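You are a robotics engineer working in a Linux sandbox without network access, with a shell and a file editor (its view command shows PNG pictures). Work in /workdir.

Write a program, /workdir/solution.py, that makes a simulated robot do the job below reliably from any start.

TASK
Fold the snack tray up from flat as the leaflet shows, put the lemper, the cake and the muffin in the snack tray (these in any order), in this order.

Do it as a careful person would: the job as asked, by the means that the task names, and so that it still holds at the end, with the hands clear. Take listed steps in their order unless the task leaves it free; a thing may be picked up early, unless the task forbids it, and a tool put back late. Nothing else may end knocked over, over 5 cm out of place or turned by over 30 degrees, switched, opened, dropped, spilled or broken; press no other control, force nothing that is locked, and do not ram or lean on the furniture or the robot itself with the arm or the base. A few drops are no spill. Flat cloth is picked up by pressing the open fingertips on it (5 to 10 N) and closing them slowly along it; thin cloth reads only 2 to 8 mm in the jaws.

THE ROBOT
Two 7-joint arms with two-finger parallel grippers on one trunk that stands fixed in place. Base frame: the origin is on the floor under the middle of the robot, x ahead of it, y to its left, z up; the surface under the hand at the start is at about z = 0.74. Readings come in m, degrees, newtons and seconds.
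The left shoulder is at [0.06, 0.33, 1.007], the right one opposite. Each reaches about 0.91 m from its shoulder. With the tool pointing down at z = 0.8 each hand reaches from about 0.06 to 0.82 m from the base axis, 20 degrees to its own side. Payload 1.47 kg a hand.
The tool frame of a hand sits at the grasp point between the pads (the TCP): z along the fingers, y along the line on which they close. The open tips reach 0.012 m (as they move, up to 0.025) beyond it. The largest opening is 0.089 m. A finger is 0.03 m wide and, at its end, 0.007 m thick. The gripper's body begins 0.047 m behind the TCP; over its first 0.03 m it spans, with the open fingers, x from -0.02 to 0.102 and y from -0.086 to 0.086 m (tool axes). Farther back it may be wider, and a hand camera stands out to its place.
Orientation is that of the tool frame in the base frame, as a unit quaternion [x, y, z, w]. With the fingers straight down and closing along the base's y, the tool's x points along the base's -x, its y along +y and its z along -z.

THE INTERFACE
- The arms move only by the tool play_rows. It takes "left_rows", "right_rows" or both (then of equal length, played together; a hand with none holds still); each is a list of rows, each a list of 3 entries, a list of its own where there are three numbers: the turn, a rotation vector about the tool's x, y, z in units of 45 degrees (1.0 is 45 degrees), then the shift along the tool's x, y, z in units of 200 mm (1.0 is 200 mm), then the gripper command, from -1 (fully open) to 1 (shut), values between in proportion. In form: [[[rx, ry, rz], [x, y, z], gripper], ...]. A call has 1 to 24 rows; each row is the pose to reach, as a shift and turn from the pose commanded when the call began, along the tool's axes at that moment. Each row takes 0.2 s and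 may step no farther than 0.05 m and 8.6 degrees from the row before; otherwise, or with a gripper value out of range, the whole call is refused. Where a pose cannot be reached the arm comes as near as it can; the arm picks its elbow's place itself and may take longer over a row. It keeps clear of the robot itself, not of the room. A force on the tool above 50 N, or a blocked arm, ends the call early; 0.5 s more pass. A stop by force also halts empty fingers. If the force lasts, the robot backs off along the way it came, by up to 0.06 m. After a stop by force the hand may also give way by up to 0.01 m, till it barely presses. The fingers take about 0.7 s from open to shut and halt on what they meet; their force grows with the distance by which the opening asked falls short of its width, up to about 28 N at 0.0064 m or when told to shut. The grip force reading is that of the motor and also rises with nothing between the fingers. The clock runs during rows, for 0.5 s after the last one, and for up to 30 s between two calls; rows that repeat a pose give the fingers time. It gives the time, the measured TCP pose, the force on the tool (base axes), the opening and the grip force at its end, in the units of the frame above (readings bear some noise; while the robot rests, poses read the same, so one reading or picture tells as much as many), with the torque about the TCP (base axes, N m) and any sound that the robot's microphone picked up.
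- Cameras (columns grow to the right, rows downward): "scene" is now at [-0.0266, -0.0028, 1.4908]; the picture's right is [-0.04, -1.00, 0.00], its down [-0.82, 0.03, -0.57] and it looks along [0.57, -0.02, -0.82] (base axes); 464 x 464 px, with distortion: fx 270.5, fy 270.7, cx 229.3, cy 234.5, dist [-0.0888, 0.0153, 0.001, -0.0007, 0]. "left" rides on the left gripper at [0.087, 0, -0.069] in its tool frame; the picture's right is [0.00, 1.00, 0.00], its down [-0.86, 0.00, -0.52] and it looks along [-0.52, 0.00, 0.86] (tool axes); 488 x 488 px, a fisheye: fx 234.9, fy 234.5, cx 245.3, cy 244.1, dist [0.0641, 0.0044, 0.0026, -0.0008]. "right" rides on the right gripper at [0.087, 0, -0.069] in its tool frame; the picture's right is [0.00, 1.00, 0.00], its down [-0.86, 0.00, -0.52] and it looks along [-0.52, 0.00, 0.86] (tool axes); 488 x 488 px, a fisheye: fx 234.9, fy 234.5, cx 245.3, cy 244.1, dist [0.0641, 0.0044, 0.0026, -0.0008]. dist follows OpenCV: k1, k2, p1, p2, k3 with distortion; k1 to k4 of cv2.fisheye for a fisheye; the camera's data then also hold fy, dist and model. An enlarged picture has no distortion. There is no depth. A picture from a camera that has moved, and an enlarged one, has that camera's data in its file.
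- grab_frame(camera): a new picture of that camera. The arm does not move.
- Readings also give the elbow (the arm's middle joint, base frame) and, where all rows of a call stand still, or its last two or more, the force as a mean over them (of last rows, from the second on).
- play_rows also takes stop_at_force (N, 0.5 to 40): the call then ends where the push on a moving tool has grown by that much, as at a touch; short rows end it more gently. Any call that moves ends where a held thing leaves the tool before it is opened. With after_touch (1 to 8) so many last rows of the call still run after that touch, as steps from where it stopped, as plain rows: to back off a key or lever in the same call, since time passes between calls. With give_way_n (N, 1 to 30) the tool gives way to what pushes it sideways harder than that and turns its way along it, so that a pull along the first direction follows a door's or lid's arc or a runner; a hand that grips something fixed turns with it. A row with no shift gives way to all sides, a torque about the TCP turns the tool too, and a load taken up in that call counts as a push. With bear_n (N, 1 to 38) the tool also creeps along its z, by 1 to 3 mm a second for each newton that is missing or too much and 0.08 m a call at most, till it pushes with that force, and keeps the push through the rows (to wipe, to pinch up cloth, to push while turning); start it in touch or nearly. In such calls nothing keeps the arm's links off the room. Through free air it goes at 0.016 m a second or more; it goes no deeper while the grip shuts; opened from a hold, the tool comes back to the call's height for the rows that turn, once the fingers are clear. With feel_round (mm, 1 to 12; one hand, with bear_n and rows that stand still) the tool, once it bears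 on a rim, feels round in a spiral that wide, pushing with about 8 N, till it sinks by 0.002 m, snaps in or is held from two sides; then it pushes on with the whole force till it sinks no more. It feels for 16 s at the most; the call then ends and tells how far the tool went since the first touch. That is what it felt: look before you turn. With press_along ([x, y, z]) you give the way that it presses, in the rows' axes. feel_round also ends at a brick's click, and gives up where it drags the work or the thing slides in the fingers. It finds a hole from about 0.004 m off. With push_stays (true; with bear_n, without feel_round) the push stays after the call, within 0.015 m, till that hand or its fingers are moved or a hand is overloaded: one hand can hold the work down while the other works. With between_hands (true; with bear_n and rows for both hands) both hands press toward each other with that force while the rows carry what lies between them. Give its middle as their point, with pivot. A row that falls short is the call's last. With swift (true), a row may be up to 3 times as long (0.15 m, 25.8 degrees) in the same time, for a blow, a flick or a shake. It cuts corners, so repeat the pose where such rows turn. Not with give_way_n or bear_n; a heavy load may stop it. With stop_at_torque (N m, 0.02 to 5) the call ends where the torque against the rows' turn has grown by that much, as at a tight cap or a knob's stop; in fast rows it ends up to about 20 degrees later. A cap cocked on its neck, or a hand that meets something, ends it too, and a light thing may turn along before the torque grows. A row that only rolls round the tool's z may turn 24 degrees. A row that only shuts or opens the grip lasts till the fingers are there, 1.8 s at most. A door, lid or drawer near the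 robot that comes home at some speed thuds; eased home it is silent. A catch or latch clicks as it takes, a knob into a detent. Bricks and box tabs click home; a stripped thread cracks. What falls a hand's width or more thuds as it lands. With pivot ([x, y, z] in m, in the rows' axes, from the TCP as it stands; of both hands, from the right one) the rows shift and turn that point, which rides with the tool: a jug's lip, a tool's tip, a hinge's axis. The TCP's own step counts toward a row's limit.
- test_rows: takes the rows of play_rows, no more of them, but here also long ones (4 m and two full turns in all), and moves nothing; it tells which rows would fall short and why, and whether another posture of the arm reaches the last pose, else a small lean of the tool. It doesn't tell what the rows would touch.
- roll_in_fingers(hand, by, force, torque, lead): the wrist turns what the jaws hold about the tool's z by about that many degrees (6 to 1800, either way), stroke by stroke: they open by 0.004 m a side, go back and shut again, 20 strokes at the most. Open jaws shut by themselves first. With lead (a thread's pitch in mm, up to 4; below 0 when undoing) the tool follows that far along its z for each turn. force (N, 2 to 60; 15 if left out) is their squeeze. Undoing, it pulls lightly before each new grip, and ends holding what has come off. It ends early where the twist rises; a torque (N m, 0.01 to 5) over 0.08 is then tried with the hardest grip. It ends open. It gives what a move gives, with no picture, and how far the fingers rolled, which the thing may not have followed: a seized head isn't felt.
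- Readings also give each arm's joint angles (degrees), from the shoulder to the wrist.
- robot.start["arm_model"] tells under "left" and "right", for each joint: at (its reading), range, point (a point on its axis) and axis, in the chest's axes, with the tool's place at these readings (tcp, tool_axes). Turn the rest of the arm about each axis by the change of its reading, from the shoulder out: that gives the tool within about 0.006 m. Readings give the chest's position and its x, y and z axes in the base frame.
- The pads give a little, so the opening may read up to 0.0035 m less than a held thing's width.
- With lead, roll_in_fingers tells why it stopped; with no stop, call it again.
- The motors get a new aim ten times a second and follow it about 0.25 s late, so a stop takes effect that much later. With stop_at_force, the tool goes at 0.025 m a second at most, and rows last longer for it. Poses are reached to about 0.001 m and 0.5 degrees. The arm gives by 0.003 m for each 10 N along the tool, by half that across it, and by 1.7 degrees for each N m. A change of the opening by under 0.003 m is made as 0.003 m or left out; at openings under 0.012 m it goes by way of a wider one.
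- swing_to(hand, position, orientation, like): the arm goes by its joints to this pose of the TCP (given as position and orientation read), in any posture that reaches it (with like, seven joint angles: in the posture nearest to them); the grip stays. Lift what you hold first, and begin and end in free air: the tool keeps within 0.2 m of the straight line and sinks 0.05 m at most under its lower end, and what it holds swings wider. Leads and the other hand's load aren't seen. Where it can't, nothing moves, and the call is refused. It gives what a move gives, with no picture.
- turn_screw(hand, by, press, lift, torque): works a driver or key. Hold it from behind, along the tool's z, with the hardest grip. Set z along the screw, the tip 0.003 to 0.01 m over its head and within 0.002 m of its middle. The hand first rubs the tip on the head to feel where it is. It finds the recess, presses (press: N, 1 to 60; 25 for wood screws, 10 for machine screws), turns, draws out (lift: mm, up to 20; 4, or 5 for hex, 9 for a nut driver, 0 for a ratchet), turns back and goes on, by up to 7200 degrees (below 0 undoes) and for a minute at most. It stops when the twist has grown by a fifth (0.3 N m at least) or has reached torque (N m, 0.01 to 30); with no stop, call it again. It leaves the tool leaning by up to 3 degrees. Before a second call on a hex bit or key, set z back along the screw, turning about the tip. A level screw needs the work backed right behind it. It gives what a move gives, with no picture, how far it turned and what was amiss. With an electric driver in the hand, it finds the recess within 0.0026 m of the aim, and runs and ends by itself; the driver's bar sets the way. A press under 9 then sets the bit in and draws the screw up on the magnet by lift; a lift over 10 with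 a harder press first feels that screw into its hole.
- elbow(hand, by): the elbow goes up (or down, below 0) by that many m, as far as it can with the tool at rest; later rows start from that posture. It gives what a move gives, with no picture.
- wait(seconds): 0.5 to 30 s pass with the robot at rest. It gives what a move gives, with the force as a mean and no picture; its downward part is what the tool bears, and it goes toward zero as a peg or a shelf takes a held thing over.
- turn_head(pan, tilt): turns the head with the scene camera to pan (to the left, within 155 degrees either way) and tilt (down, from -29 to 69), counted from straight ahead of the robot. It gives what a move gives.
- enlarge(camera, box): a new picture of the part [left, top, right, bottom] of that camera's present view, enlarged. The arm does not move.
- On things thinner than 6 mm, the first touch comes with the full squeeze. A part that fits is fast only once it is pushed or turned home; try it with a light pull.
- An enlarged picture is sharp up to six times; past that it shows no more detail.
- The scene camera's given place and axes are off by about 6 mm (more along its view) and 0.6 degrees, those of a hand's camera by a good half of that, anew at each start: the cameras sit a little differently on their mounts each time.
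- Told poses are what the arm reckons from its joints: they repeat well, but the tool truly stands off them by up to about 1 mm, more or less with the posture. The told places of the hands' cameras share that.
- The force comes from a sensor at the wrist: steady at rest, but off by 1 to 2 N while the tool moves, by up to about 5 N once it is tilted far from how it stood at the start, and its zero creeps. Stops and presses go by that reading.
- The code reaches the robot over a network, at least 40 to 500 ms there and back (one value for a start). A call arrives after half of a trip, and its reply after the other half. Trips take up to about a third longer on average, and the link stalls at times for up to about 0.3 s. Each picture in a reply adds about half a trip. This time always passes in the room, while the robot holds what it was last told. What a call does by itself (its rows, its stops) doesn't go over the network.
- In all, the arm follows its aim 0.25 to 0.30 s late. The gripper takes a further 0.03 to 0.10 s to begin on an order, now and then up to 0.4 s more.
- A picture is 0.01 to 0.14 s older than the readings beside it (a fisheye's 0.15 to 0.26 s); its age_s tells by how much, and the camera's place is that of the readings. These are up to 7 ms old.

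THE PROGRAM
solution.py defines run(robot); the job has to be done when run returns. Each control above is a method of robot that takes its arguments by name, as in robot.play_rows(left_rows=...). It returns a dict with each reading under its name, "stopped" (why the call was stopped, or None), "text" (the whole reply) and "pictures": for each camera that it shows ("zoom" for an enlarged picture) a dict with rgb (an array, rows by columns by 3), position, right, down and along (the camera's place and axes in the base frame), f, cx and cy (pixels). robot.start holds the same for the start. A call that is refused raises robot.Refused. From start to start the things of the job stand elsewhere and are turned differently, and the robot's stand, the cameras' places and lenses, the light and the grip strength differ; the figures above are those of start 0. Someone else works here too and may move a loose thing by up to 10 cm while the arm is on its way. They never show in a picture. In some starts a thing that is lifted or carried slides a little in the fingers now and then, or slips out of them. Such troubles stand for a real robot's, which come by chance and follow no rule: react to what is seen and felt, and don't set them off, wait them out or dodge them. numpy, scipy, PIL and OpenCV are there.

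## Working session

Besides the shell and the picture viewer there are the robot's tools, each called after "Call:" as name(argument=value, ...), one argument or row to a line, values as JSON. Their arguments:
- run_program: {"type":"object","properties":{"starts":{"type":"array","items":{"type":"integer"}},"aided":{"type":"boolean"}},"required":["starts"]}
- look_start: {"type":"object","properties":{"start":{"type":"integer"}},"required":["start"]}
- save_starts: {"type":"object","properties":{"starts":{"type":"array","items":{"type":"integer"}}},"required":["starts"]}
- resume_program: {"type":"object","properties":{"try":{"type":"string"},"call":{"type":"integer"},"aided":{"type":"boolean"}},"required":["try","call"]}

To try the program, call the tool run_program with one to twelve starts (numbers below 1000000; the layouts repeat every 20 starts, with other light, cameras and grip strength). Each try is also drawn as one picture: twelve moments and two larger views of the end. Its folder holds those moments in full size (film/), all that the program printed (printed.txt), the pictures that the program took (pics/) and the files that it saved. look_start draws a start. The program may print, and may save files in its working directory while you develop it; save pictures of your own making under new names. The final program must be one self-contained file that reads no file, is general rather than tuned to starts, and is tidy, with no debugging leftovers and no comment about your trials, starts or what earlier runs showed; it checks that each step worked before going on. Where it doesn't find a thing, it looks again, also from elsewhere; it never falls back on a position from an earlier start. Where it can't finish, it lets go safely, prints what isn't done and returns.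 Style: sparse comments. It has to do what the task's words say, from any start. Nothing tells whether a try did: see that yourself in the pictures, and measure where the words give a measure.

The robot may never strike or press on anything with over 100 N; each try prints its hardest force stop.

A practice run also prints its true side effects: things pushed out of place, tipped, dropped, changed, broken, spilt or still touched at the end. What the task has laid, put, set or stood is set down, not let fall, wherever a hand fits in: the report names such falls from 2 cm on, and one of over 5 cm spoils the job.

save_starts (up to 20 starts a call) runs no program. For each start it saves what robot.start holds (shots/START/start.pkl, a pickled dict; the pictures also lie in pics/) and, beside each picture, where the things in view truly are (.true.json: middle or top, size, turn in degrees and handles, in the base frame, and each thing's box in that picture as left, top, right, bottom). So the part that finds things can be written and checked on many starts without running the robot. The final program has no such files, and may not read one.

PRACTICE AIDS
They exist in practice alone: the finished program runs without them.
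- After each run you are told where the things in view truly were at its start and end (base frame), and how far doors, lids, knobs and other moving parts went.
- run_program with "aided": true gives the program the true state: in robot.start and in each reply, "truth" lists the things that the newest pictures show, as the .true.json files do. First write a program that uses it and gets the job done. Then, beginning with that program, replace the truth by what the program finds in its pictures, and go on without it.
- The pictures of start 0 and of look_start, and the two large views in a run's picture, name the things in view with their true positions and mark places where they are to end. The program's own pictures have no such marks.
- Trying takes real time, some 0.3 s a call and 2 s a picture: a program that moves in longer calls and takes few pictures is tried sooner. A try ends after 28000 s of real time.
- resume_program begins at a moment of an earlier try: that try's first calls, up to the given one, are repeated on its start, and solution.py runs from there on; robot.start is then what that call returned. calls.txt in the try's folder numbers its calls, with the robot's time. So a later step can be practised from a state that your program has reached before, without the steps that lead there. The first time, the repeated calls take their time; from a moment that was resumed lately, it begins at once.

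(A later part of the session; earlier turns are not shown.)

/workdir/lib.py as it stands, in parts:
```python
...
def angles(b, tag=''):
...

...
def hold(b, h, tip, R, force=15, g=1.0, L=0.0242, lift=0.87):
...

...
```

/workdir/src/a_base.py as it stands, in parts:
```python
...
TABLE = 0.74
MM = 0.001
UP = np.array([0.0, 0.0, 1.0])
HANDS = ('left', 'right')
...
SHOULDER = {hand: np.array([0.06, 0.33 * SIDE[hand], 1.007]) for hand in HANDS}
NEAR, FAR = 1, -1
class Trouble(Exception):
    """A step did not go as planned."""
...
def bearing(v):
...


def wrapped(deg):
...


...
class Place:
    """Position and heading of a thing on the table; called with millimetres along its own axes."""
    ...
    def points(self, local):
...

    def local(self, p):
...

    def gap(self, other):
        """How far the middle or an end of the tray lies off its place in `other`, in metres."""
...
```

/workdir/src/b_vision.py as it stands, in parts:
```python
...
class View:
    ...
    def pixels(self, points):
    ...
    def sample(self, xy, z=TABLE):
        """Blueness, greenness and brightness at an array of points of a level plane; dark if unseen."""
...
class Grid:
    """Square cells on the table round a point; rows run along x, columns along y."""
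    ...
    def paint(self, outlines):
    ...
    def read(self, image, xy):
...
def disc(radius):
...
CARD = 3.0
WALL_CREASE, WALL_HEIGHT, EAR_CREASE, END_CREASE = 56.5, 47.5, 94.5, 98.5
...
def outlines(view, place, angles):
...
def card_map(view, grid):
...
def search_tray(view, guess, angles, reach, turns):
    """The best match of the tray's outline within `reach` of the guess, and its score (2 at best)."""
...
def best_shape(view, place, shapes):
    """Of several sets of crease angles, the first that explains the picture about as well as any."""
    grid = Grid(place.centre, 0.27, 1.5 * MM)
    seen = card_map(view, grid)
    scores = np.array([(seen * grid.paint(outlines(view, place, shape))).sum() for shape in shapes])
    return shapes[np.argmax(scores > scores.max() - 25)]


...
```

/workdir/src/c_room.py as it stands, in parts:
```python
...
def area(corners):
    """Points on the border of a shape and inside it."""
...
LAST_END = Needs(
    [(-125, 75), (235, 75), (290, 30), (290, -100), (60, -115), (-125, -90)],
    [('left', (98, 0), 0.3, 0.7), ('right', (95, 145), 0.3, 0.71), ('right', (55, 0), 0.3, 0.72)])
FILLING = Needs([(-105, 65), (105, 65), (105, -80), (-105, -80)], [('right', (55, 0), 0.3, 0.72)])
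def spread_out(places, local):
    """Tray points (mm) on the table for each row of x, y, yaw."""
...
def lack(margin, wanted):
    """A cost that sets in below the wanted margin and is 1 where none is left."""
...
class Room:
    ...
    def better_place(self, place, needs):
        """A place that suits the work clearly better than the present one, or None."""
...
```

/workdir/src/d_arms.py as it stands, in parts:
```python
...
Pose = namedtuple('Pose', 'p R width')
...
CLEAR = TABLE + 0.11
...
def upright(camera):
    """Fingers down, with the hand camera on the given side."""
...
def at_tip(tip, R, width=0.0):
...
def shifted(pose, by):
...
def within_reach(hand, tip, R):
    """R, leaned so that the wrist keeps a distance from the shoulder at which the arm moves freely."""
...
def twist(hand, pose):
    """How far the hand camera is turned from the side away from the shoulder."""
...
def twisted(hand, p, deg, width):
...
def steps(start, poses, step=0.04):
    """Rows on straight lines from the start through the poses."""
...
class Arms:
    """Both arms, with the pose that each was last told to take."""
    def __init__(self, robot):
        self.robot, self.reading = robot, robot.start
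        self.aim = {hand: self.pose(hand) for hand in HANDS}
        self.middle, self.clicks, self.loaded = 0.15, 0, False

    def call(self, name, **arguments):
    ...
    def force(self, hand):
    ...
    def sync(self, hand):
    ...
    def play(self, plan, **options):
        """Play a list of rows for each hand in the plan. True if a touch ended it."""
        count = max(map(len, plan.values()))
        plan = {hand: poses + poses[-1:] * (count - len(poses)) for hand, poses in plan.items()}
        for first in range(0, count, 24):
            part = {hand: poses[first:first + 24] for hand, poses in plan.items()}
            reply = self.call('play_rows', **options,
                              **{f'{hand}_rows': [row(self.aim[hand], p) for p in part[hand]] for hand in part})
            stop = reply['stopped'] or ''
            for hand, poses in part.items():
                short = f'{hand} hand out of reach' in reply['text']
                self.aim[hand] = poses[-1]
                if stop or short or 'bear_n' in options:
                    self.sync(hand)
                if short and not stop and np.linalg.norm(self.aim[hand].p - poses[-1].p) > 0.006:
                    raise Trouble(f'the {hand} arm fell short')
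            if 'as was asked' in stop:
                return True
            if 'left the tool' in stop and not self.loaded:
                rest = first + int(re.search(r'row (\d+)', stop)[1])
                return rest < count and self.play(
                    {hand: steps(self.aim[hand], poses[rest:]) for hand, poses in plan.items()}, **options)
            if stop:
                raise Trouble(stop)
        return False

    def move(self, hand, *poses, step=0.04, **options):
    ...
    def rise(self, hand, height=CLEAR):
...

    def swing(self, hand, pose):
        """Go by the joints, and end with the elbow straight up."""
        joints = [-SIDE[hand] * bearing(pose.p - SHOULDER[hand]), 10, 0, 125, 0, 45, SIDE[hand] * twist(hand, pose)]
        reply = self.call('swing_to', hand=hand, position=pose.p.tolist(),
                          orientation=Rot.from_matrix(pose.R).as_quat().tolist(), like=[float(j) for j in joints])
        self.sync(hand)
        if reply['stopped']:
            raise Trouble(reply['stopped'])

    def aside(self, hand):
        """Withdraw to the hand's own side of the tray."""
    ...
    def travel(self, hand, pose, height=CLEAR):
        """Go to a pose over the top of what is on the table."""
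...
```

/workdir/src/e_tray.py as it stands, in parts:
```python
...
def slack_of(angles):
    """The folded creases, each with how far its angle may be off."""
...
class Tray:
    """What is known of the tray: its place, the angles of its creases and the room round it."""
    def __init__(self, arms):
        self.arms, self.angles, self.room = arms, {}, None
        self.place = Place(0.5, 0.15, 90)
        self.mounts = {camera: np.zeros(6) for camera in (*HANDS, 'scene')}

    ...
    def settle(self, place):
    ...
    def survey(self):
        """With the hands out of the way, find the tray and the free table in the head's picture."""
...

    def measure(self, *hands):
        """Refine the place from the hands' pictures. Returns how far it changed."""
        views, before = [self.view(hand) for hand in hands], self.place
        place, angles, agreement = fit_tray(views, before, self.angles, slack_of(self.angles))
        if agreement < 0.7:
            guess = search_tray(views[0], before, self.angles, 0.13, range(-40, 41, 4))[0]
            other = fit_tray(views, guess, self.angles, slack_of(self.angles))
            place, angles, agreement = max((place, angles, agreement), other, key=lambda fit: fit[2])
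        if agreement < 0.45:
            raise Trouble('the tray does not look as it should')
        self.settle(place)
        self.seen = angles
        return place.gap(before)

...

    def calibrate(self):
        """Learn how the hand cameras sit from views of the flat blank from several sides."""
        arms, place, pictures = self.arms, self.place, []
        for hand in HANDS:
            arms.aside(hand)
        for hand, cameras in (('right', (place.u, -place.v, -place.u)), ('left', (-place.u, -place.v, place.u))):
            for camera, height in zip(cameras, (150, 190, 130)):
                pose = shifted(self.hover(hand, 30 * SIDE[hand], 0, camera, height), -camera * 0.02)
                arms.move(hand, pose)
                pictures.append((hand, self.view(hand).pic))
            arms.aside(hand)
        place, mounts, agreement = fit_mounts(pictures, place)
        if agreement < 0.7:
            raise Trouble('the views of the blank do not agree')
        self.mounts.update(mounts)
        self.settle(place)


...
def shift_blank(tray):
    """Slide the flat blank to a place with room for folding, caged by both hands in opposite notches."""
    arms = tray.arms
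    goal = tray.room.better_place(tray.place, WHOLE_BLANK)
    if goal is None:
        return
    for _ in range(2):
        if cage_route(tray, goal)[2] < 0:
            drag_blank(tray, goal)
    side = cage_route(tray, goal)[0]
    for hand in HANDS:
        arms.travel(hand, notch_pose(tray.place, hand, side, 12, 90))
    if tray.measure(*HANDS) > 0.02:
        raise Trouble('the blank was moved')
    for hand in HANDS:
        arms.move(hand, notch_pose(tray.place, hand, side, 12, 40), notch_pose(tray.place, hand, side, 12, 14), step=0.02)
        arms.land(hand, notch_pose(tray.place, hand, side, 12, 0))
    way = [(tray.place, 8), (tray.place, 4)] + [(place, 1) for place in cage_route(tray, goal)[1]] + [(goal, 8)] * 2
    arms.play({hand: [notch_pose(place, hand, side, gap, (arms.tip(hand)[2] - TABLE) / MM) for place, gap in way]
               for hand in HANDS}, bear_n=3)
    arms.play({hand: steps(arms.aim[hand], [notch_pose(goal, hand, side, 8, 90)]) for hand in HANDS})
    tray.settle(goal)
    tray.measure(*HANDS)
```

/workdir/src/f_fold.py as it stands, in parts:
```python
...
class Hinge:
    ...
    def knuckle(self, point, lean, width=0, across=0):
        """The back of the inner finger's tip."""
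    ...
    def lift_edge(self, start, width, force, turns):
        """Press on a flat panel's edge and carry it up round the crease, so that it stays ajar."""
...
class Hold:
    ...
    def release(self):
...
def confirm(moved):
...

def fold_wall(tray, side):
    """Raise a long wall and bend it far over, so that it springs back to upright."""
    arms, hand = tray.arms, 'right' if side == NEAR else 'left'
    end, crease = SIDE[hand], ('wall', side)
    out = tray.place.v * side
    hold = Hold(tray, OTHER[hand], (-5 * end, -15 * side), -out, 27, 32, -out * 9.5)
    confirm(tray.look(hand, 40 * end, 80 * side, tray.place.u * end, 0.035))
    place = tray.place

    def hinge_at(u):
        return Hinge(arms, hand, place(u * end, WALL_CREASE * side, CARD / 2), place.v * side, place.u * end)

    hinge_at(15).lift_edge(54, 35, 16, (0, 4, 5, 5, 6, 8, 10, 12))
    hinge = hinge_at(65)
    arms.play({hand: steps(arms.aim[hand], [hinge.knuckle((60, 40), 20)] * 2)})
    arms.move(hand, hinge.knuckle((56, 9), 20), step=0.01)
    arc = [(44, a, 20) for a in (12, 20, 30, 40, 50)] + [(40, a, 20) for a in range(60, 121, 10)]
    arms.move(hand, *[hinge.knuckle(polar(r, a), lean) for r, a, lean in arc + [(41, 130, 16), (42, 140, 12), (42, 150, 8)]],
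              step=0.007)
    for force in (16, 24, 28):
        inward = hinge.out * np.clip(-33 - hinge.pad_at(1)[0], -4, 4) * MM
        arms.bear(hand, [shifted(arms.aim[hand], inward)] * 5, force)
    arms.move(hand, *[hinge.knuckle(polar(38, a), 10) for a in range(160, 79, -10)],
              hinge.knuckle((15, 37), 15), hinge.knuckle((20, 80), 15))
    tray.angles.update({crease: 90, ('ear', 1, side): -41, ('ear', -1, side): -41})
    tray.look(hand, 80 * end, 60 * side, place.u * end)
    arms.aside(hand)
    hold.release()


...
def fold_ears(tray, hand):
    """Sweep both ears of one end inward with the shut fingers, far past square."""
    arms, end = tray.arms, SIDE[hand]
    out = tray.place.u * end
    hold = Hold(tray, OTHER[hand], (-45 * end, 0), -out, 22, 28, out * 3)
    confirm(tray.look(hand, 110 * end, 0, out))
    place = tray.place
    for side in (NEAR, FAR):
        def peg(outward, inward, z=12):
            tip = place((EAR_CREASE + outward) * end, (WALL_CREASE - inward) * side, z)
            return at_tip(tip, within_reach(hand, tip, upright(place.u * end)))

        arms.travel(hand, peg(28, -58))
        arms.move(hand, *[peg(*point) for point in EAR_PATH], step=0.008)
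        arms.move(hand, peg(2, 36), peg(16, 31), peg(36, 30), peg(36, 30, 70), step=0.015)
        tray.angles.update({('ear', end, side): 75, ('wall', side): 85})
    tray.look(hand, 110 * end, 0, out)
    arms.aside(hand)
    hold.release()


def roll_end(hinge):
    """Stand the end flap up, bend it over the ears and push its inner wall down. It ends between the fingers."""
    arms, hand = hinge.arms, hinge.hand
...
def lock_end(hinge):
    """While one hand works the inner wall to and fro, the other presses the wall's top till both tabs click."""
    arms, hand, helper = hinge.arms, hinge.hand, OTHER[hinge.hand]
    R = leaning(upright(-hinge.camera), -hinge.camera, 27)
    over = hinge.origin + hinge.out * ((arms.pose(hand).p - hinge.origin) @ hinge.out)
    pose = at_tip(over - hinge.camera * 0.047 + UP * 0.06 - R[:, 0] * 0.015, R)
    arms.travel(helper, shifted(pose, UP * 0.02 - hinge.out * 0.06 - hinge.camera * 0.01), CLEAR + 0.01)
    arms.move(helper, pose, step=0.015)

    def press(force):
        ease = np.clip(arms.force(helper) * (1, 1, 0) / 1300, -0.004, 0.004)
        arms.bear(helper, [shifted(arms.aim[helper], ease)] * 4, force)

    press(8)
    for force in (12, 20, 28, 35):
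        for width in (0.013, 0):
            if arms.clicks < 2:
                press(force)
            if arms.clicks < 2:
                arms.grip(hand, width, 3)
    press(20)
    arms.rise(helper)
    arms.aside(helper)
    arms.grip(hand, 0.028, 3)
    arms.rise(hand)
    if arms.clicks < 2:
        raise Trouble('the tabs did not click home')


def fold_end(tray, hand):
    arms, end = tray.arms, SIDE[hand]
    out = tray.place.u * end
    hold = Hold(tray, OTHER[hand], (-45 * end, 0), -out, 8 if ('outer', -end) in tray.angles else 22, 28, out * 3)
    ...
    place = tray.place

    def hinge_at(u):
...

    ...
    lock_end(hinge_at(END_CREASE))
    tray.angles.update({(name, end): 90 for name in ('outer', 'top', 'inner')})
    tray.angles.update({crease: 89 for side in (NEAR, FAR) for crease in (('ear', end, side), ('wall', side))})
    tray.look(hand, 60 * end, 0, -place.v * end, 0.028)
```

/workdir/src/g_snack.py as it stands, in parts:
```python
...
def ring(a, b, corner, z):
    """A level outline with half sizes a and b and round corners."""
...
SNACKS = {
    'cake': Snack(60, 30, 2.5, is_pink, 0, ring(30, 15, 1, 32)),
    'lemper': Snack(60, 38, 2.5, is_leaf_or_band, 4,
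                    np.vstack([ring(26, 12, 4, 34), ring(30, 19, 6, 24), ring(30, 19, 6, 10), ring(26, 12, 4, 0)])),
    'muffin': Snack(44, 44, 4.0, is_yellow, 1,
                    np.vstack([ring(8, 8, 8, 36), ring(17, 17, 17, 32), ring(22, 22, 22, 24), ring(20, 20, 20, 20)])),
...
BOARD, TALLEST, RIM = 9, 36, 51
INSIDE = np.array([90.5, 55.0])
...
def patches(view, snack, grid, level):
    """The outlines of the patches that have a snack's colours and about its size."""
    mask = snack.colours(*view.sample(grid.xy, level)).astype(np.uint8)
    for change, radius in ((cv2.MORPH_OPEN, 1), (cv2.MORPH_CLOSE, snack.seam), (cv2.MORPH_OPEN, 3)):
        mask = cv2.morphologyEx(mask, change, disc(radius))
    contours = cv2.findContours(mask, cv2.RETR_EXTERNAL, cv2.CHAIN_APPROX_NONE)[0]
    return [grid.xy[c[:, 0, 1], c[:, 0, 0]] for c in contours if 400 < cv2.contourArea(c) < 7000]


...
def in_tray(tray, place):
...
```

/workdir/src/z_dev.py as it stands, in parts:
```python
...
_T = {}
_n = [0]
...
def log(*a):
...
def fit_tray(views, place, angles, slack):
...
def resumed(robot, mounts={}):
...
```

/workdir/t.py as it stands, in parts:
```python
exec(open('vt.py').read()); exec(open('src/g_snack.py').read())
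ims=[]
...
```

View /workdir/v/a.png

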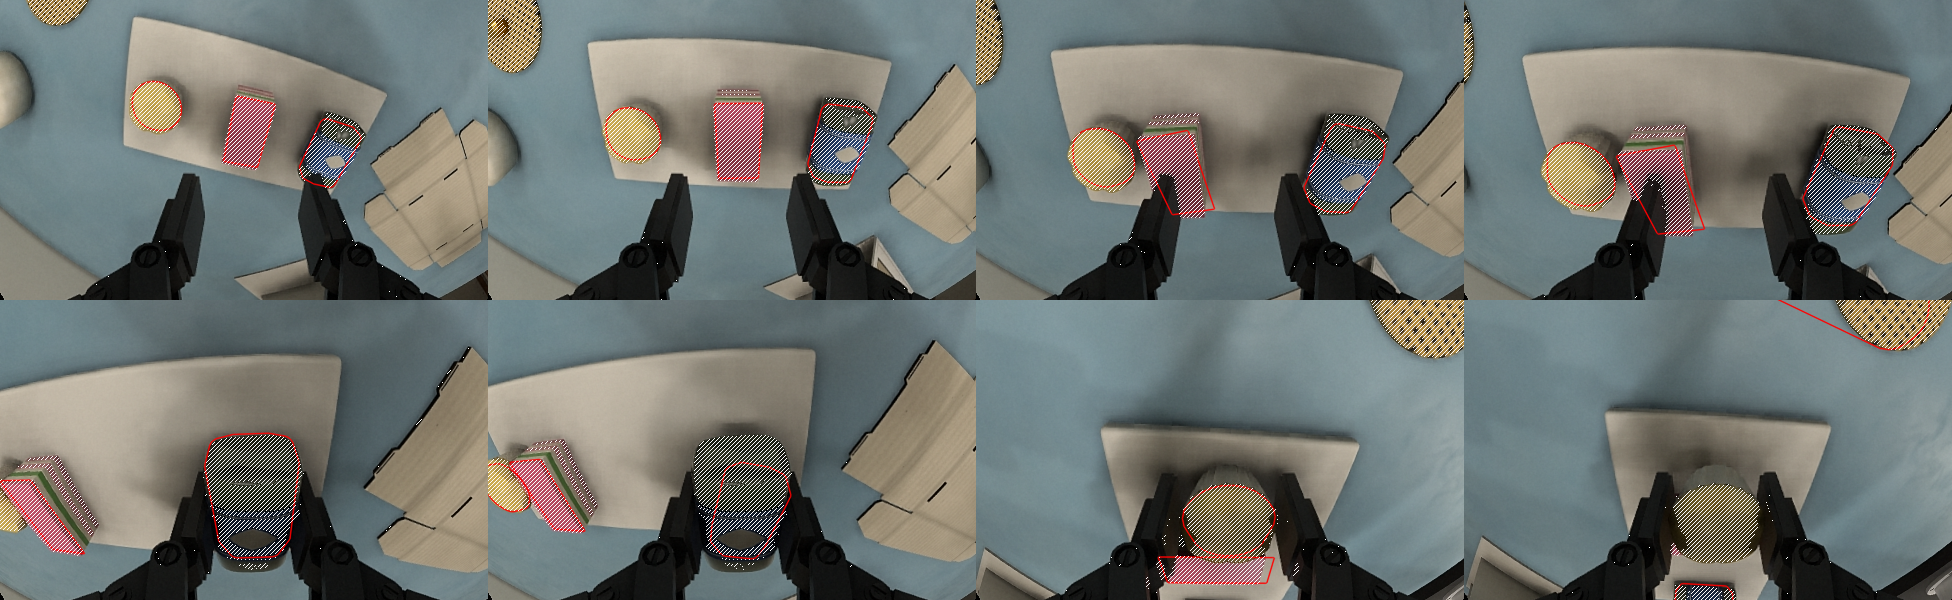

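```bash
cd /workdir && python3 - <<'E'
def sub(f,a,b,n=1):
    s=open(f).read(); assert a in s,(f,a); open(f,'w').write(s.replace(a,b,n))
g='src/g_snack.py'
sub(g,'''    """The outlines of the patches that have a snack's colours and about its size."""
    mask = snack.colours(*view.sample(grid.xy, level)).astype(np.uint8)
''','''    """The outlines of the patches that have a snack's colours and about its size, and lie wholly in view."""
    colour = view.sample(grid.xy, level)
    mask = snack.colours(*colour).astype(np.uint8)
    border = cv2.dilate((colour[2] < -4).astype(np.uint8), disc(4))
''')
sub(g,'''    return [grid.xy[c[:, 0, 1], c[:, 0, 0]] for c in contours if 400 < cv2.contourArea(c) < 7000]
''','''    cells = [(c[:, 0, 1], c[:, 0, 0]) for c in contours if 400 < cv2.contourArea(c) < 7000]
    return [grid.xy[c] for c in cells if not border[c].any()]
''')
sub('src/b_vision.py',"scores.max() - 25","scores.max() - 150")
d='src/d_arms.py'
sub(d,"self.middle, self.clicks, self.loaded = 0.15, 0, False","self.middle, self.clicks = 0.15, 0")
sub(d,"if 'left the tool' in stop and not self.loaded:","if 'left the tool' in stop:")
sub(d,'''    def swing(self''','''    def back_off(self):
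        """Let go and lift both hands, last the one that holds the work down."""
        self.call('wait', seconds=0.5)
        for hand in sorted(HANDS, key=lambda hand: self.force(hand)[2]):
            self.sync(hand)
            width = self.pose(hand).width
            if 0.004 < width < 0.025 and self.aim[hand].p[2] < CLEAR - 0.03:
                self.grip(hand, 0.04, 3)
            self.rise(hand)

    def swing(self''')
e='src/e_tray.py'
sub(e,"self.arms, self.angles, self.room = arms, {}, None","self.arms, self.angles, self.room, self.calibrated = arms, {}, None, False")
s=open(e).read()
a=s.index("    def measure(self"); b=s.index("    def calibrate(self")
s=s[:a]+'''    def measure(self, *views):
        """Refine the place from the hands' views. Returns how far it changed."""
        before = self.place
        place, _, agreement = fit_tray(views, before, self.angles, slack_of(self.angles))
        if agreement < 0.7:
            guess = search_tray(views[0], before, self.angles, 0.13, range(-40, 41, 4))[0]
            other, _, better = fit_tray(views, guess, self.angles, slack_of(self.angles))
            if better > agreement + 0.05:
                place, agreement = other, better
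        if agreement < 0.45:
            raise Trouble('the tray does not look as it should')
        self.settle(place)
        return place.gap(before)

    def hover(self, hand, u, v, camera, height=130, width=0.0):
        point = self.place(u, v, height)
        return Pose(point, within_reach(hand, point, upright(camera)), width)

    def look(self, hand, u, v, camera, width=0.0, shapes=()):
        """Measure the tray from above a point of it. Of the given states of some creases, take on the one seen."""
        self.arms.travel(hand, self.hover(hand, u, v, camera, width=width))
        view = self.view(hand)
        if shapes:
            shapes = [{**self.angles, **shape} for shape in shapes]
            place, _, agreement = fit_tray([view], self.place, shapes[0], slack_of(shapes[0]))
            self.angles = best_shape(view, place if agreement > 0.7 else self.place, shapes)
        return self.measure(view)

'''+s[b:]
s=s.replace("tray.measure(*HANDS)","tray.measure(*map(tray.view, HANDS))")
s=s.replace('''        self.mounts.update(mounts)
''','''        self.mounts.update(mounts)
        self.calibrated = True
''')
s=s.rstrip('\n')+'''


def slide_tray(tray, needs):
    """Take the tray by its finished right end and slide it to a place that suits the next work."""
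    arms = tray.arms
    if tray.room.better_place(tray.place, needs) is None:
        return
    tray.survey()
    goal = tray.room.better_place(tray.place, needs)
    if goal is None:
        return

    def grip(place, height, width):
        tip = place(-95, 0, height)
        return at_tip(tip, within_reach('right', tip, upright(place.v)), width)

    arms.aside('left')
    arms.travel('right', grip(tray.place, 70, 0.035))
    if tray.measure(tray.view('right')) > 0.012 or arms.move(
            'right', grip(tray.place, 65, 0.035), grip(tray.place, 28, 0.035), step=0.005, stop_at_force=3):
        raise Trouble("the hand did not get round the tray's end")
    arms.move('right', *[grip(tray.place, 28, width) for width in (0.022, 0.012, 0.006, 0.006)])
    outline = area([(-100, -58), (-100, 58), (200 if needs is LAST_END else 100, 58), (200 if needs is LAST_END else 100, -58)])
    route = tray.room.route(tray.place, goal, outline, [('right', (-95, 0))])[0]
    arms.play({'right': [grip(place, 28, 0.006) for place in route[1::2] + [goal] * 2]})
    arms.move('right', *[grip(goal, 28, 0.035)] * 3)
    tray.settle(goal)
    tray.look('right', -40, 0, goal.v, 0.035)
'''
open(e,'w').write(s)

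f='src/f_fold.py'
sub(f,'''def fold_wall(tray, side):''','''def wall_at(side, angle):
    ear = -41 if angle > 45 else 0
    return {('wall', side): angle, ('ear', 1, side): ear, ('ear', -1, side): ear}


def end_at(end, *angles):
    return dict(zip((('outer', end), ('top', end), ('inner', end)), angles))


def fold_wall(tray, side):''')
sub(f,'''    confirm(tray.look(hand, 40 * end, 80 * side, tray.place.u * end, 0.035))
''','''    if crease in tray.angles:
        tray.look(hand, 60 * end, -10 * side, tray.place.u * end, shapes=[wall_at(side, a) for a in (0, 15, 30, 50, 70, 90)])
    confirm(tray.look(hand, 40 * end, 80 * side, tray.place.u * end, 0.035))
''')
sub(f,'''    hinge_at(15).lift_edge(54, 35, 16, (0, 4, 5, 5, 6, 8, 10, 12))
    hinge = hinge_at(65)
    arms.play({hand: steps(arms.aim[hand], [hinge.knuckle((60, 40), 20)] * 2)})
    arms.move(hand, hinge.knuckle((56, 9), 20), step=0.01)
''','''    hinge = hinge_at(65)
    if not tray.angles.get(crease):
        tray.angles[crease] = 5
        hinge_at(15).lift_edge(54, 35, 16, (0, 4, 5, 5, 6, 8, 10, 12))
    else:
        arms.travel(hand, hinge.knuckle((60, 40), 20))
    arms.move(hand, *[hinge.knuckle((60, 40), 20)] * 2)
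    arms.move(hand, hinge.knuckle((56, 9), 20), step=0.01)
''')
sub(f,'''    tray.angles.update({crease: 90, ('ear', 1, side): -41, ('ear', -1, side): -41})
    tray.look(hand, 80 * end, 60 * side, place.u * end)
    arms.aside(hand)
    hold.release()
''','''    tray.look(hand, 80 * end, 20 * side, place.u * end, shapes=[wall_at(side, a) for a in (90, 78, 60, 40, 15, 0)])
    arms.aside(hand)
    hold.release()
    if tray.angles[crease] < 78:
        raise Trouble('the wall does not stand')
''')
sub(f,'''        tray.angles.update({('ear', end, side): 75, ('wall', side): 85})
    tray.look(hand, 110 * end, 0, out)
    arms.aside(hand)
    hold.release()
''','''        tray.angles.update({('ear', end, side): 75, ('wall', side): 85})
    tray.look(hand, 110 * end, 0, out,
              shapes=[{('ear', end, NEAR): a, ('ear', end, FAR): b} for a in (75, -10, -41) for b in (75, -10, -41)])
    arms.aside(hand)
    hold.release()
    if min(tray.angles['ear', end, side] for side in (NEAR, FAR)) < 75:
        raise Trouble('an ear still stands out')
''')
sub(f,'''    tray.angles.update({(name, end): 90 for name in ('outer', 'top', 'inner')})
    tray.angles.update({crease: 89 for side in (NEAR, FAR) for crease in (('ear', end, side), ('wall', side))})
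    tray.look(hand, 60 * end, 0, -place.v * end, 0.028)
''','''    tray.angles.update({crease: 89 for side in (NEAR, FAR) for crease in (('ear', end, side), ('wall', side))})
    tray.look(hand, 60 * end, 0, -place.v * end, 0.035, [end_at(end, a, a, a) for a in (90, 60, 30, 0)])
    if tray.angles['outer', end] < 90:
        raise Trouble('the end wall sprang open')
''')
sub(f,"    arms.grip(hand, 0.028, 3)\n","    arms.grip(hand, 0.035, 3)\n")
E
cat > src/h_fill.py <<'E'
# ---------------------------------------------------------------- filling

LOOKOUTS = [(0.5, -0.15), (0.38, -0.28), (0.6, -0.28), (0.5, 0.05), (0.33, -0.05), (0.48, -0.45)]
GRASP_HEIGHT = 5
Grasp = namedtuple('Grasp', 'cost place span slack')


def footprint(name):
    snack = SNACKS[name]
    if snack.length == snack.width:
        return ring(*[snack.width / 2] * 3, 0)
    return rim_of(snack.length / 2, snack.width / 2)


def rim_of(a, b):
    corners = np.array([(a, b, 0), (-a, b, 0), (-a, -b, 0), (a, -b, 0), (a, b, 0)])
    return np.vstack([np.linspace(p, q, int(np.linalg.norm(q - p) / 5), endpoint=False) for p, q in zip(corners, corners[1:])])


def clearance(places, half, points):
    """For each row of x, y, yaw: millimetres between a box with these half sizes and the points."""
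    dx, dy = np.moveaxis(points[None, :, :2] - places[:, None, :2], -1, 0) / MM
    cos, sin = np.cos(np.radians(places[:, 2:])), np.sin(np.radians(places[:, 2:]))
    return np.maximum(np.abs(dx * cos + dy * sin) - half[0], np.abs(dy * cos - dx * sin) - half[1]).min(1, initial=50)


class Filler:
    """The right hand at work on the snacks. A grasp's heading is that of the hand camera."""

    def __init__(self, tray):
        self.tray, self.arms, self.seen, self.tried = tray, tray.arms, {}, {name: [] for name in SNACKS}

    def look(self):
        """Note the snacks in the hand's view. Returns the view and the fresh sightings."""
        view = self.tray.view('right')
        fresh = {name: sight(self.tray, view, name) for name in SNACKS}
        for name, new in fresh.items():
            old = self.seen.get(name)
            if new and (old is None or new.match > min(old.match, 0.85) - 0.05
                        or 0.015 < np.linalg.norm(new.place.centre - old.place.centre) < 0.13):
                self.seen[name] = new
        return view, fresh

    def look_in_tray(self):
        tray = self.tray
        camera = min((tray.place.u, tray.place.v, -tray.place.u, -tray.place.v),
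                     key=lambda way: self.turning(np.array([[*tray.place.centre[:2], bearing(way)]]))[0])
        self.arms.travel('right', shifted(tray.hover('right', 0, 0, camera, 140, 0.06), -camera * 0.04))
        self.seen = {name: seen for name, seen in self.seen.items() if not in_tray(tray, seen.place)}
        tray.measure(self.look()[0])

    def search(self):
        """Look from one place after another till all snacks have been seen."""
        for x, y in LOOKOUTS:
            if len(self.seen) < len(SNACKS):
                self.arms.travel('right', twisted('right', np.array([x, y, TABLE + 0.2]), 0, 0.06))
                self.look()

    def waiting(self):
        return [name for name in SNACKS if name not in self.seen or not in_tray(self.tray, self.seen[name].place)]

    def others(self, name):
        return np.vstack([np.zeros((0, 3))] + [seen.place.points(footprint(other))
                                               for other, seen in self.seen.items() if other != name])

    def walls(self):
        return self.tray.place.points(np.vstack([rim_of(*INSIDE), rim_of(END_CREASE + 2, WALL_CREASE + 2)]))

    def finger_room(self, name, places, span):
        return np.minimum(clearance(places, (15, span / 2 + 12), self.others(name)),
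                          clearance(places, (15, span / 2 + 18), self.walls()))

    def turning(self, places):
        """A cost for turning the wrist far, or near to its limit."""
        away = places[:, :2] - SHOULDER['right'][:2]
        twists = wrapped(places[:, 2] - bearing(away.T))
        return (twists / 125) ** 6 + np.abs(twists - twist('right', self.arms.aim['right'])) / 300

    def best_grasp(self, name):
        snack, place, grasps = SNACKS[name], self.seen[name].place, []
        if snack.length == snack.width:
            ways = [(yaw, 0, snack.width, 0) for yaw in range(0, 360, 15)]
        else:
            ways = [(place.yaw + turn, along, snack.width, abs(along) / 20) for turn in (0, 180) for along in (0, -10, 10)]
            ways += [(place.yaw + turn, 0, snack.length, 2) for turn in (90, 270)]
        for yaw, along, span, cost in ways:
            xyw = np.array([[*place(along, 0)[:2], yaw]])
            room = self.finger_room(name, xyw, span)[0]
            cost += 4 * lack(room - 2, 10) + self.turning(xyw)[0]
            cost += sum(abs(wrapped(2 * (yaw - tried))) < 50 for tried in self.tried[name])
            grasps.append(Grasp(cost, Place(*xyw[0]), span, np.clip(room / 2 + 1, 3.5, 7)))
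        return min(grasps, key=lambda grasp: grasp.cost)

    def pose(self, place, height, width, lean):
        """The hand with its fingertips `height` mm above the table; `lean` is a turn in the place's axes."""
        return at_tip(place(0, 0, height), upright(place.u) @ lean, width * MM)

    def pick(self, name):
        """Close the fingers lightly on a snack. Returns the grasp, the hand's lean and the snack's middle in the grasp."""
        arms, snack = self.arms, SNACKS[name]
        for count in range(5):
            aimed, grasp = self.seen[name], self.best_grasp(name)
            R = upright(grasp.place.u)
            lean = R.T @ within_reach('right', grasp.place.centre, R)
            wide = grasp.span + 2 * grasp.slack
            over = RIM + 8 if clearance(grasp.place.xyw[None], (40, 60), self.walls())[0] < 0 else BOARD + TALLEST + 10
            arms.travel('right', self.pose(grasp.place, over, wide, lean), CLEAR - 0.02)
            if self.look()[1][name] is None:
                del self.seen[name]
                raise Trouble(f'the {name} is not where it was')
            again = self.best_grasp(name)
            if again.span == grasp.span and again.place.gap(grasp.place) < 0.03 and np.linalg.norm(
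                    again.place.centre - grasp.place.centre) < 0.006:
                break
        grasp, seen = again, self.seen[name]
        self.tried[name].append(grasp.place.yaw)
        wide, height = grasp.span + 2 * grasp.slack, seen.floor + GRASP_HEIGHT
        arms.move('right', *[self.pose(grasp.place, over, wide, lean)] * 2)
        way = steps(arms.aim['right'], [self.pose(grasp.place, seen.floor + TALLEST + 3, wide, lean)], 0.003)
        way += steps(way[-1], [self.pose(grasp.place, seen.floor + TALLEST - 12, wide, lean)], 0.0012)
        way += steps(way[-1], [self.pose(grasp.place, height, wide, lean)], 0.0025)
        if arms.play({'right': way}, stop_at_force=2):
            raise Trouble(f'a finger met something beside the {name}')
        between = sight(self.tray, self.tray.view('right'), name, seen.floor)
        if between is None or np.linalg.norm(between.place.centre - seen.place.centre) > 0.012:
            raise Trouble(f'the {name} is not between the fingers')
        arms.move('right', *[self.pose(grasp.place, height, width, lean)
                             for width in [grasp.span + 3] * 2 + [grasp.span - snack.squeeze] * 4])
        return grasp, lean, grasp.place.local(seen.place.centre)[0]

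    def holding(self, name, offset):
        """The hand's view, after checking that the snack is still between the fingers."""
        view, tip = self.tray.view('right'), self.arms.tip('right')
        held = sight(self.tray, view, name, (tip[2] - TABLE) / MM - GRASP_HEIGHT)
        if held is None or np.linalg.norm((held.place.centre - tip)[:2]) > 0.025 + abs(offset) * MM:
            return None
        return view

    def best_spot(self, name, grasp, offset):
        """The hand's place for setting a snack down clear of the walls and of the other snacks."""
        snack, place = SNACKS[name], self.tray.place
        first = not any(other != 'muffin' and other not in self.waiting() for other in SNACKS)
        wish, crosswise = (-53, False) if name == 'muffin' else (-9, True) if first else (44, False)
        u, v, turn = np.stack(np.meshgrid(np.arange(-67, 68, 2), np.arange(-30, 31, 5), (0, 90, 180, 270))).reshape(3, -1)
        spots = np.c_[place.points(np.c_[u, v])[:, :2], place.yaw + turn]
        hands = np.c_[spread_out(spots, (-offset, 0))[:, 0], spots[:, 2]]
        half = (snack.length + snack.width - grasp.span) / 2, grasp.span / 2
        room = np.minimum(clearance(spots, half, np.vstack([self.others(name), self.walls()])),
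                          self.finger_room(name, hands, grasp.span) - 2)
        cost = 8 * lack(room, 6) + np.hypot(u - wish, v) / 25 + self.turning(hands)
        cost += 1.5 * (((turn % 180 == 90) == (grasp.span == snack.width)) != crosswise)
        return Place(*hands[cost.argmin()])

    def set_down(self, place, floor, grasp, lean):
        """Lower the held snack till it stands, and let go. False if it met something higher up."""
        arms, width = self.arms, self.arms.aim['right'].width / MM
        way = steps(arms.aim['right'], [self.pose(place, floor + GRASP_HEIGHT + 12, width, lean)], 0.002)
        way += steps(way[-1], [self.pose(place, floor + GRASP_HEIGHT - 2, width, lean)], 0.001)
        arms.play({'right': way}, stop_at_force=2)
        height = (arms.tip('right')[2] - TABLE) / MM
        if height > floor + GRASP_HEIGHT + 22:
            return False
        arms.move('right', *[self.pose(place, height, grasp.span + 7, lean)] * 4)
        arms.move('right', self.pose(place, RIM + 10, grasp.span + 7, lean), step=0.008)
        return True

    def transfer(self, name):
        arms, tray = self.arms, self.tray
        grasp, lean, offset = self.pick(name)
        floor, width = self.seen.pop(name).floor, arms.aim['right'].width / MM

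        def carry(place):
            arms.move('right', self.pose(place, RIM + GRASP_HEIGHT + 16, width, lean), step=0.012)

        try:
            arms.move('right', self.pose(grasp.place, floor + GRASP_HEIGHT + 10, width, lean), step=0.003)
            carry(grasp.place)
            for _ in range(3):
                if self.holding(name, offset) is None:
                    raise Trouble(f'the {name} slipped out of the fingers')
                carry(self.best_spot(name, grasp, offset))
                view = self.holding(name, offset)
                if view:
                    tray.measure(view)
                    spot = self.best_spot(name, grasp, offset)
                    carry(spot)
                    if self.set_down(spot, CARD, grasp, lean):
                        self.tried[name].clear()
                        return
                    carry(spot)
            raise Trouble(f'the {name} found no room in the tray')
        except Trouble:
            if self.holding(name, offset):
                carry(Place(*arms.tip('right')[:2], bearing(arms.aim['right'].R[:, 0])))
                carry(grasp.place)
                self.set_down(grasp.place, floor, grasp, lean)
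            raise

    def fill(self):
        """Bring the snacks over one by one, the one that is easiest to grasp first."""
        self.arms.aside('left')
        self.look_in_tray()
        for _ in range(10):
            self.search()
            found = [name for name in self.waiting() if name in self.seen]
            if not found:
                break
            try:
                self.transfer(min(found, key=lambda name: self.best_grasp(name).cost + 0.7 * found.index(name)))
            except Trouble as trouble:
                print(f'Trying again: {trouble}.')
                self.arms.back_off()
                self.seen.clear()
            self.look_in_tray()
        if self.waiting():
            raise Trouble('not in the tray: ' + ', '.join(self.waiting()))
E
cat > src/i_run.py <<'E'
# ---------------------------------------------------------------- the job

def prepare(tray):
    """Find the tray; while it is flat, bring it where there is room and learn the cameras' mounts on it."""
    tray.survey()
    if not tray.angles:
        shift_blank(tray)
        if not tray.calibrated:
            tray.calibrate()


def last_end(tray):
    if ('outer', 1) not in tray.angles:
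        slide_tray(tray, LAST_END)
    fold_end(tray, 'left')


def fill(tray):
    slide_tray(tray, FILLING)
    Filler(tray).fill()


JOB = [
    ('the near wall', lambda tray: fold_wall(tray, NEAR)),
    ('the far wall', lambda tray: fold_wall(tray, FAR)),
    ('the left ears', lambda tray: fold_ears(tray, 'left')),
    ('the right ears', lambda tray: fold_ears(tray, 'right')),
    ('the right end', lambda tray: fold_end(tray, 'right')),
    ('the left end', last_end),
    ('the snacks', fill),
]


def work(tray, job, located=False):
    """Do the steps in order, each with a few tries. Returns the names of those that are not done."""
    for number, (name, step) in enumerate(job):
        for _ in range(4):
            try:
                if not located:
                    tray.arms.back_off()
                    prepare(tray)
                    located = True
                step(tray)
                break
            except Trouble as trouble:
                print(f'Trouble with {name}: {trouble}.')
                located = False
        else:
            return [name for name, _ in job[number:]]
    return []


def run(robot):
    arms = Arms(robot)
    undone = work(Tray(arms), JOB)
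    try:
        arms.back_off()
        for hand in HANDS:
            arms.aside(hand)
    except Trouble as trouble:
        print(f'The hands could not withdraw: {trouble}.')
    print('Not done: ' + ', '.join(undone) + '.' if undone else 'The tray is folded and the snacks are in it.')
E
cat >> src/z_dev.py <<'E'
def _food():
    return ' '.join(f"{n[:3]}{np.round(np.array(_T[n]['centre']) * 1000 - (0, 0, 740)).astype(int).tolist()}y{_T[n]['yaw']:.0f}t{_T[n]['tilt']}" for n in SNACKS if n in _T)
_state0 = _state
_filling = [False]
def _state():
    return _food() if _filling[0] else _state0()
_fill0 = Filler.fill
def _fill(self):
    _filling[0] = True; return _fill0(self)
Filler.fill = _fill
_sight = sight
_drawn = {}
def sight(tray, view, name, floor=None):
    out = _sight(tray, view, name, floor)
    if out is None:
        if floor is not None: log(f'  SIGHT @{_n[0]} {name} none')
        return out
    s = f'  SIGHT @{_n[0]} {name[:3]} f{out.floor:.0f} m{out.match:.2f}'
    if name in _T:
        t = _T[name]; e = (out.place.centre - t['centre'])[:2] * 1000
        s += f" err {np.round(e, 1)} {0 if name == 'muffin' else (out.place.yaw - t['yaw'] - (90 if name == 'lemper' else 0) + 90) % 180 - 90:.0f}"
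    else: s += f' {out.place.xyw}'
    if floor is not None:
        R = tray.arms.pose('right').R; s += f" inhand {np.round(((out.place.centre - tray.arms.tip('right')) * (1, 1, 0)) @ R[:, :2] * 1000, 1)}"
    log(s)
    if _drawn.get('n') != _n[0]: _drawn.update(n=_n[0], im=view.pic['rgb'].copy())
    q = view.pixels(out.place.points(SNACKS[name].shape + UP * out.floor)); q = q[q[:, 0] > -90]
    if len(q): cv2.polylines(_drawn['im'], [cv2.convexHull(np.round(q * 16).astype(np.int32))], True, (255, 0, 0), 1, cv2.LINE_AA, 4)
    _Image.fromarray(_drawn['im']).save(f'see_{_n[0]:03d}.jpg')
    return out
_shape = best_shape
def best_shape(view, place, shapes):
    grid = Grid(place.centre, 0.27, 1.5 * MM); seen = card_map(view, grid)
    sc = np.array([(seen * grid.paint(outlines(view, place, shape))).sum() for shape in shapes])
    log(f'  SHAPE @{_n[0]} {(sc - sc.max()).astype(int).tolist()}'); return _shape(view, place, shapes)
_print = print
def print(*a, **k):
    _print(*a, **k)
    if not k: log('  PRINT', *a)
E
sed -i 's/    _print(\*a, \*\*k)$/    _print(*a, **k)/; s/^_print = print$/import builtins as _b; _print = _b.print/' src/z_dev.py
cat > e.py <<'E'
def run(robot):
    arms,tray=resumed(robot); tray.calibrated=True
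    tray.survey()
    print(work(tray, JOB[-1:], True))
E
./build.sh dev e.py && grep -n "" runs/037_start18/calls.txt | tail -5
```

```text
194:194 382.0 s play_rows
195:195 383.4 s play_rows
196:196 384.6 s play_rows
197:197 385.8 s play_rows
198:198 387.0 s play_rows
```

Call:
resume_program(
  try="037_start18",
  call=198,
  aided=true,
)

```text
start 18: the program ran to its end; ended at 560 s after 102 calls; force stops 0; side effects: none; picture: runs/051_start18/film.png
truly, at the start (base frame, m): snack tray middle [0.427, 0.116, 0.741], turned 94.0 degrees; lemper middle [0.517, -0.145, 0.766], turned -60.0 degrees; snack tray inside top [0.423, 0.115, 0.743], turned 94.0 degrees; cake middle [0.558, -0.211, 0.765], turned -145.0 degrees; muffin middle [0.599, -0.276, 0.767], turned -148.0 degrees; snack tray front wall middle [0.507, 0.121, 0.741], turned to -0.0 degrees (shut 90.0, open 0.0); snack tray back wall middle [0.347, 0.11, 0.741], turned to -0.0 degrees (shut 90.0, open 0.0); snack tray right outer wall middle [0.418, 0.238, 0.741], turned to 0.0 degrees (shut 90.0, open 0.0); snack tray right front ear middle [0.498, 0.24, 0.741], turned to 0.0 degrees (shut 90.0, open 0.0); snack tray right wall top middle [0.416, 0.265, 0.741], turned to -0.0 degrees (shut 90.0, open 0.0); snack tray right back ear middle [0.339, 0.229, 0.741], turned to -0.0 degrees (shut 90.0, open 0.0); snack tray left outer wall middle [0.436, -0.007, 0.741], turned to 0.0 degrees (shut 90.0, open 0.0); snack tray left front ear middle [0.514, 0.002, 0.741], turned to -0.0 degrees (shut 90.0, open 0.0); snack tray right inner wall middle [0.414, 0.292, 0.741], turned to -0.0 degrees (shut 90.0, open 0.0); snack tray left back ear middle [0.356, -0.009,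 0.741], turned to 0.0 degrees (shut 90.0, open 0.0); snack tray left wall top middle [0.438, -0.034, 0.741], turned to -0.0 degrees (shut 90.0, open 0.0)
truly, at the end (base frame, m): snack tray middle [0.445, 0.118, 0.741], turned 90.0 degrees; lemper middle [0.449, 0.17, 0.76], turned 0.0 degrees; snack tray inside top [0.441, 0.118, 0.743], turned 90.0 degrees; cake middle [0.445, 0.106, 0.759], turned 180.0 degrees; muffin middle [0.448, 0.062, 0.761], turned -103.0 degrees; snack tray left wall top middle [0.445, 0.023, 0.789], turned to 93.4 degrees (shut 90.0, open 0.0); snack tray left inner wall middle [0.445, 0.027, 0.766], turned to 85.7 degrees (shut 90.0, open 0.0); snack tray left outer wall middle [0.445, 0.02, 0.766], turned to 89.4 degrees (shut 90.0, open 0.0); snack tray left front ear middle [0.477, 0.023, 0.765], turned to 89.5 degrees (shut 90.0, open 0.0); snack tray front wall middle [0.502, 0.118, 0.766], turned to 89.2 degrees (shut 90.0, open 0.0); snack tray back wall middle [0.388, 0.118, 0.766], turned to 89.3 degrees (shut 90.0, open 0.0); snack tray right wall top middle [0.445, 0.214, 0.79], turned to 80.4 degrees (shut 90.0, open 0.0); snack tray right inner wall middle [0.445, 0.21, 0.767], turned to 98.6 degrees (shut 90.0, open 0.0); snack tray right outer wall middle [0.445, 0.217, 0.766], turned to 89.5 degrees (shut 90.0, open 0.0); snack tray right front ear middle [0.477, 0.213, 0.765], turned to 89.5 degrees (shut 90.0, open 0.0); snack tray right back ear middle [0.413, 0.213, 0.765], turned to 89.5 degrees (shut 90.0, open 0.0)
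truly, parts that move: snack tray front wall turns from 90 (shut) to 0 (open) degrees: -0 at the start, -0 to 89.2 on the way, 89.2 at the end; snack tray back wall turns from 90 (shut) to 0 (open) degrees: -0 at the start, -0 to 89.3 on the way, 89.3 at the end; snack tray right outer wall turns from 90 (shut) to 0 (open) degrees: 0 at the start, 0 to 89.9 on the way, 89.5 at the end; snack tray right front ear turns from 90 (shut) to 0 (open) degrees: 0 at the start, 0 to 89.6 on the way, 89.5 at the end; snack tray right wall top turns from 90 (shut) to 0 (open) degrees: -0 at the start, -0 to 91.1 on the way, 80.4 at the end; snack tray right back ear turns from 90 (shut) to 0 (open) degrees: -0 at the start, -0 to 89.6 on the way, 89.5 at the end; snack tray left outer wall turns from 90 (shut) to 0 (open) degrees: 0 at the start, 0 to 89.4 on the way, 89.4 at the end; snack tray left front ear turns from 90 (shut) to 0 (open) degrees: -0 at the start, -0 to 89.5 on the way, 89.5 at the end
[]
```

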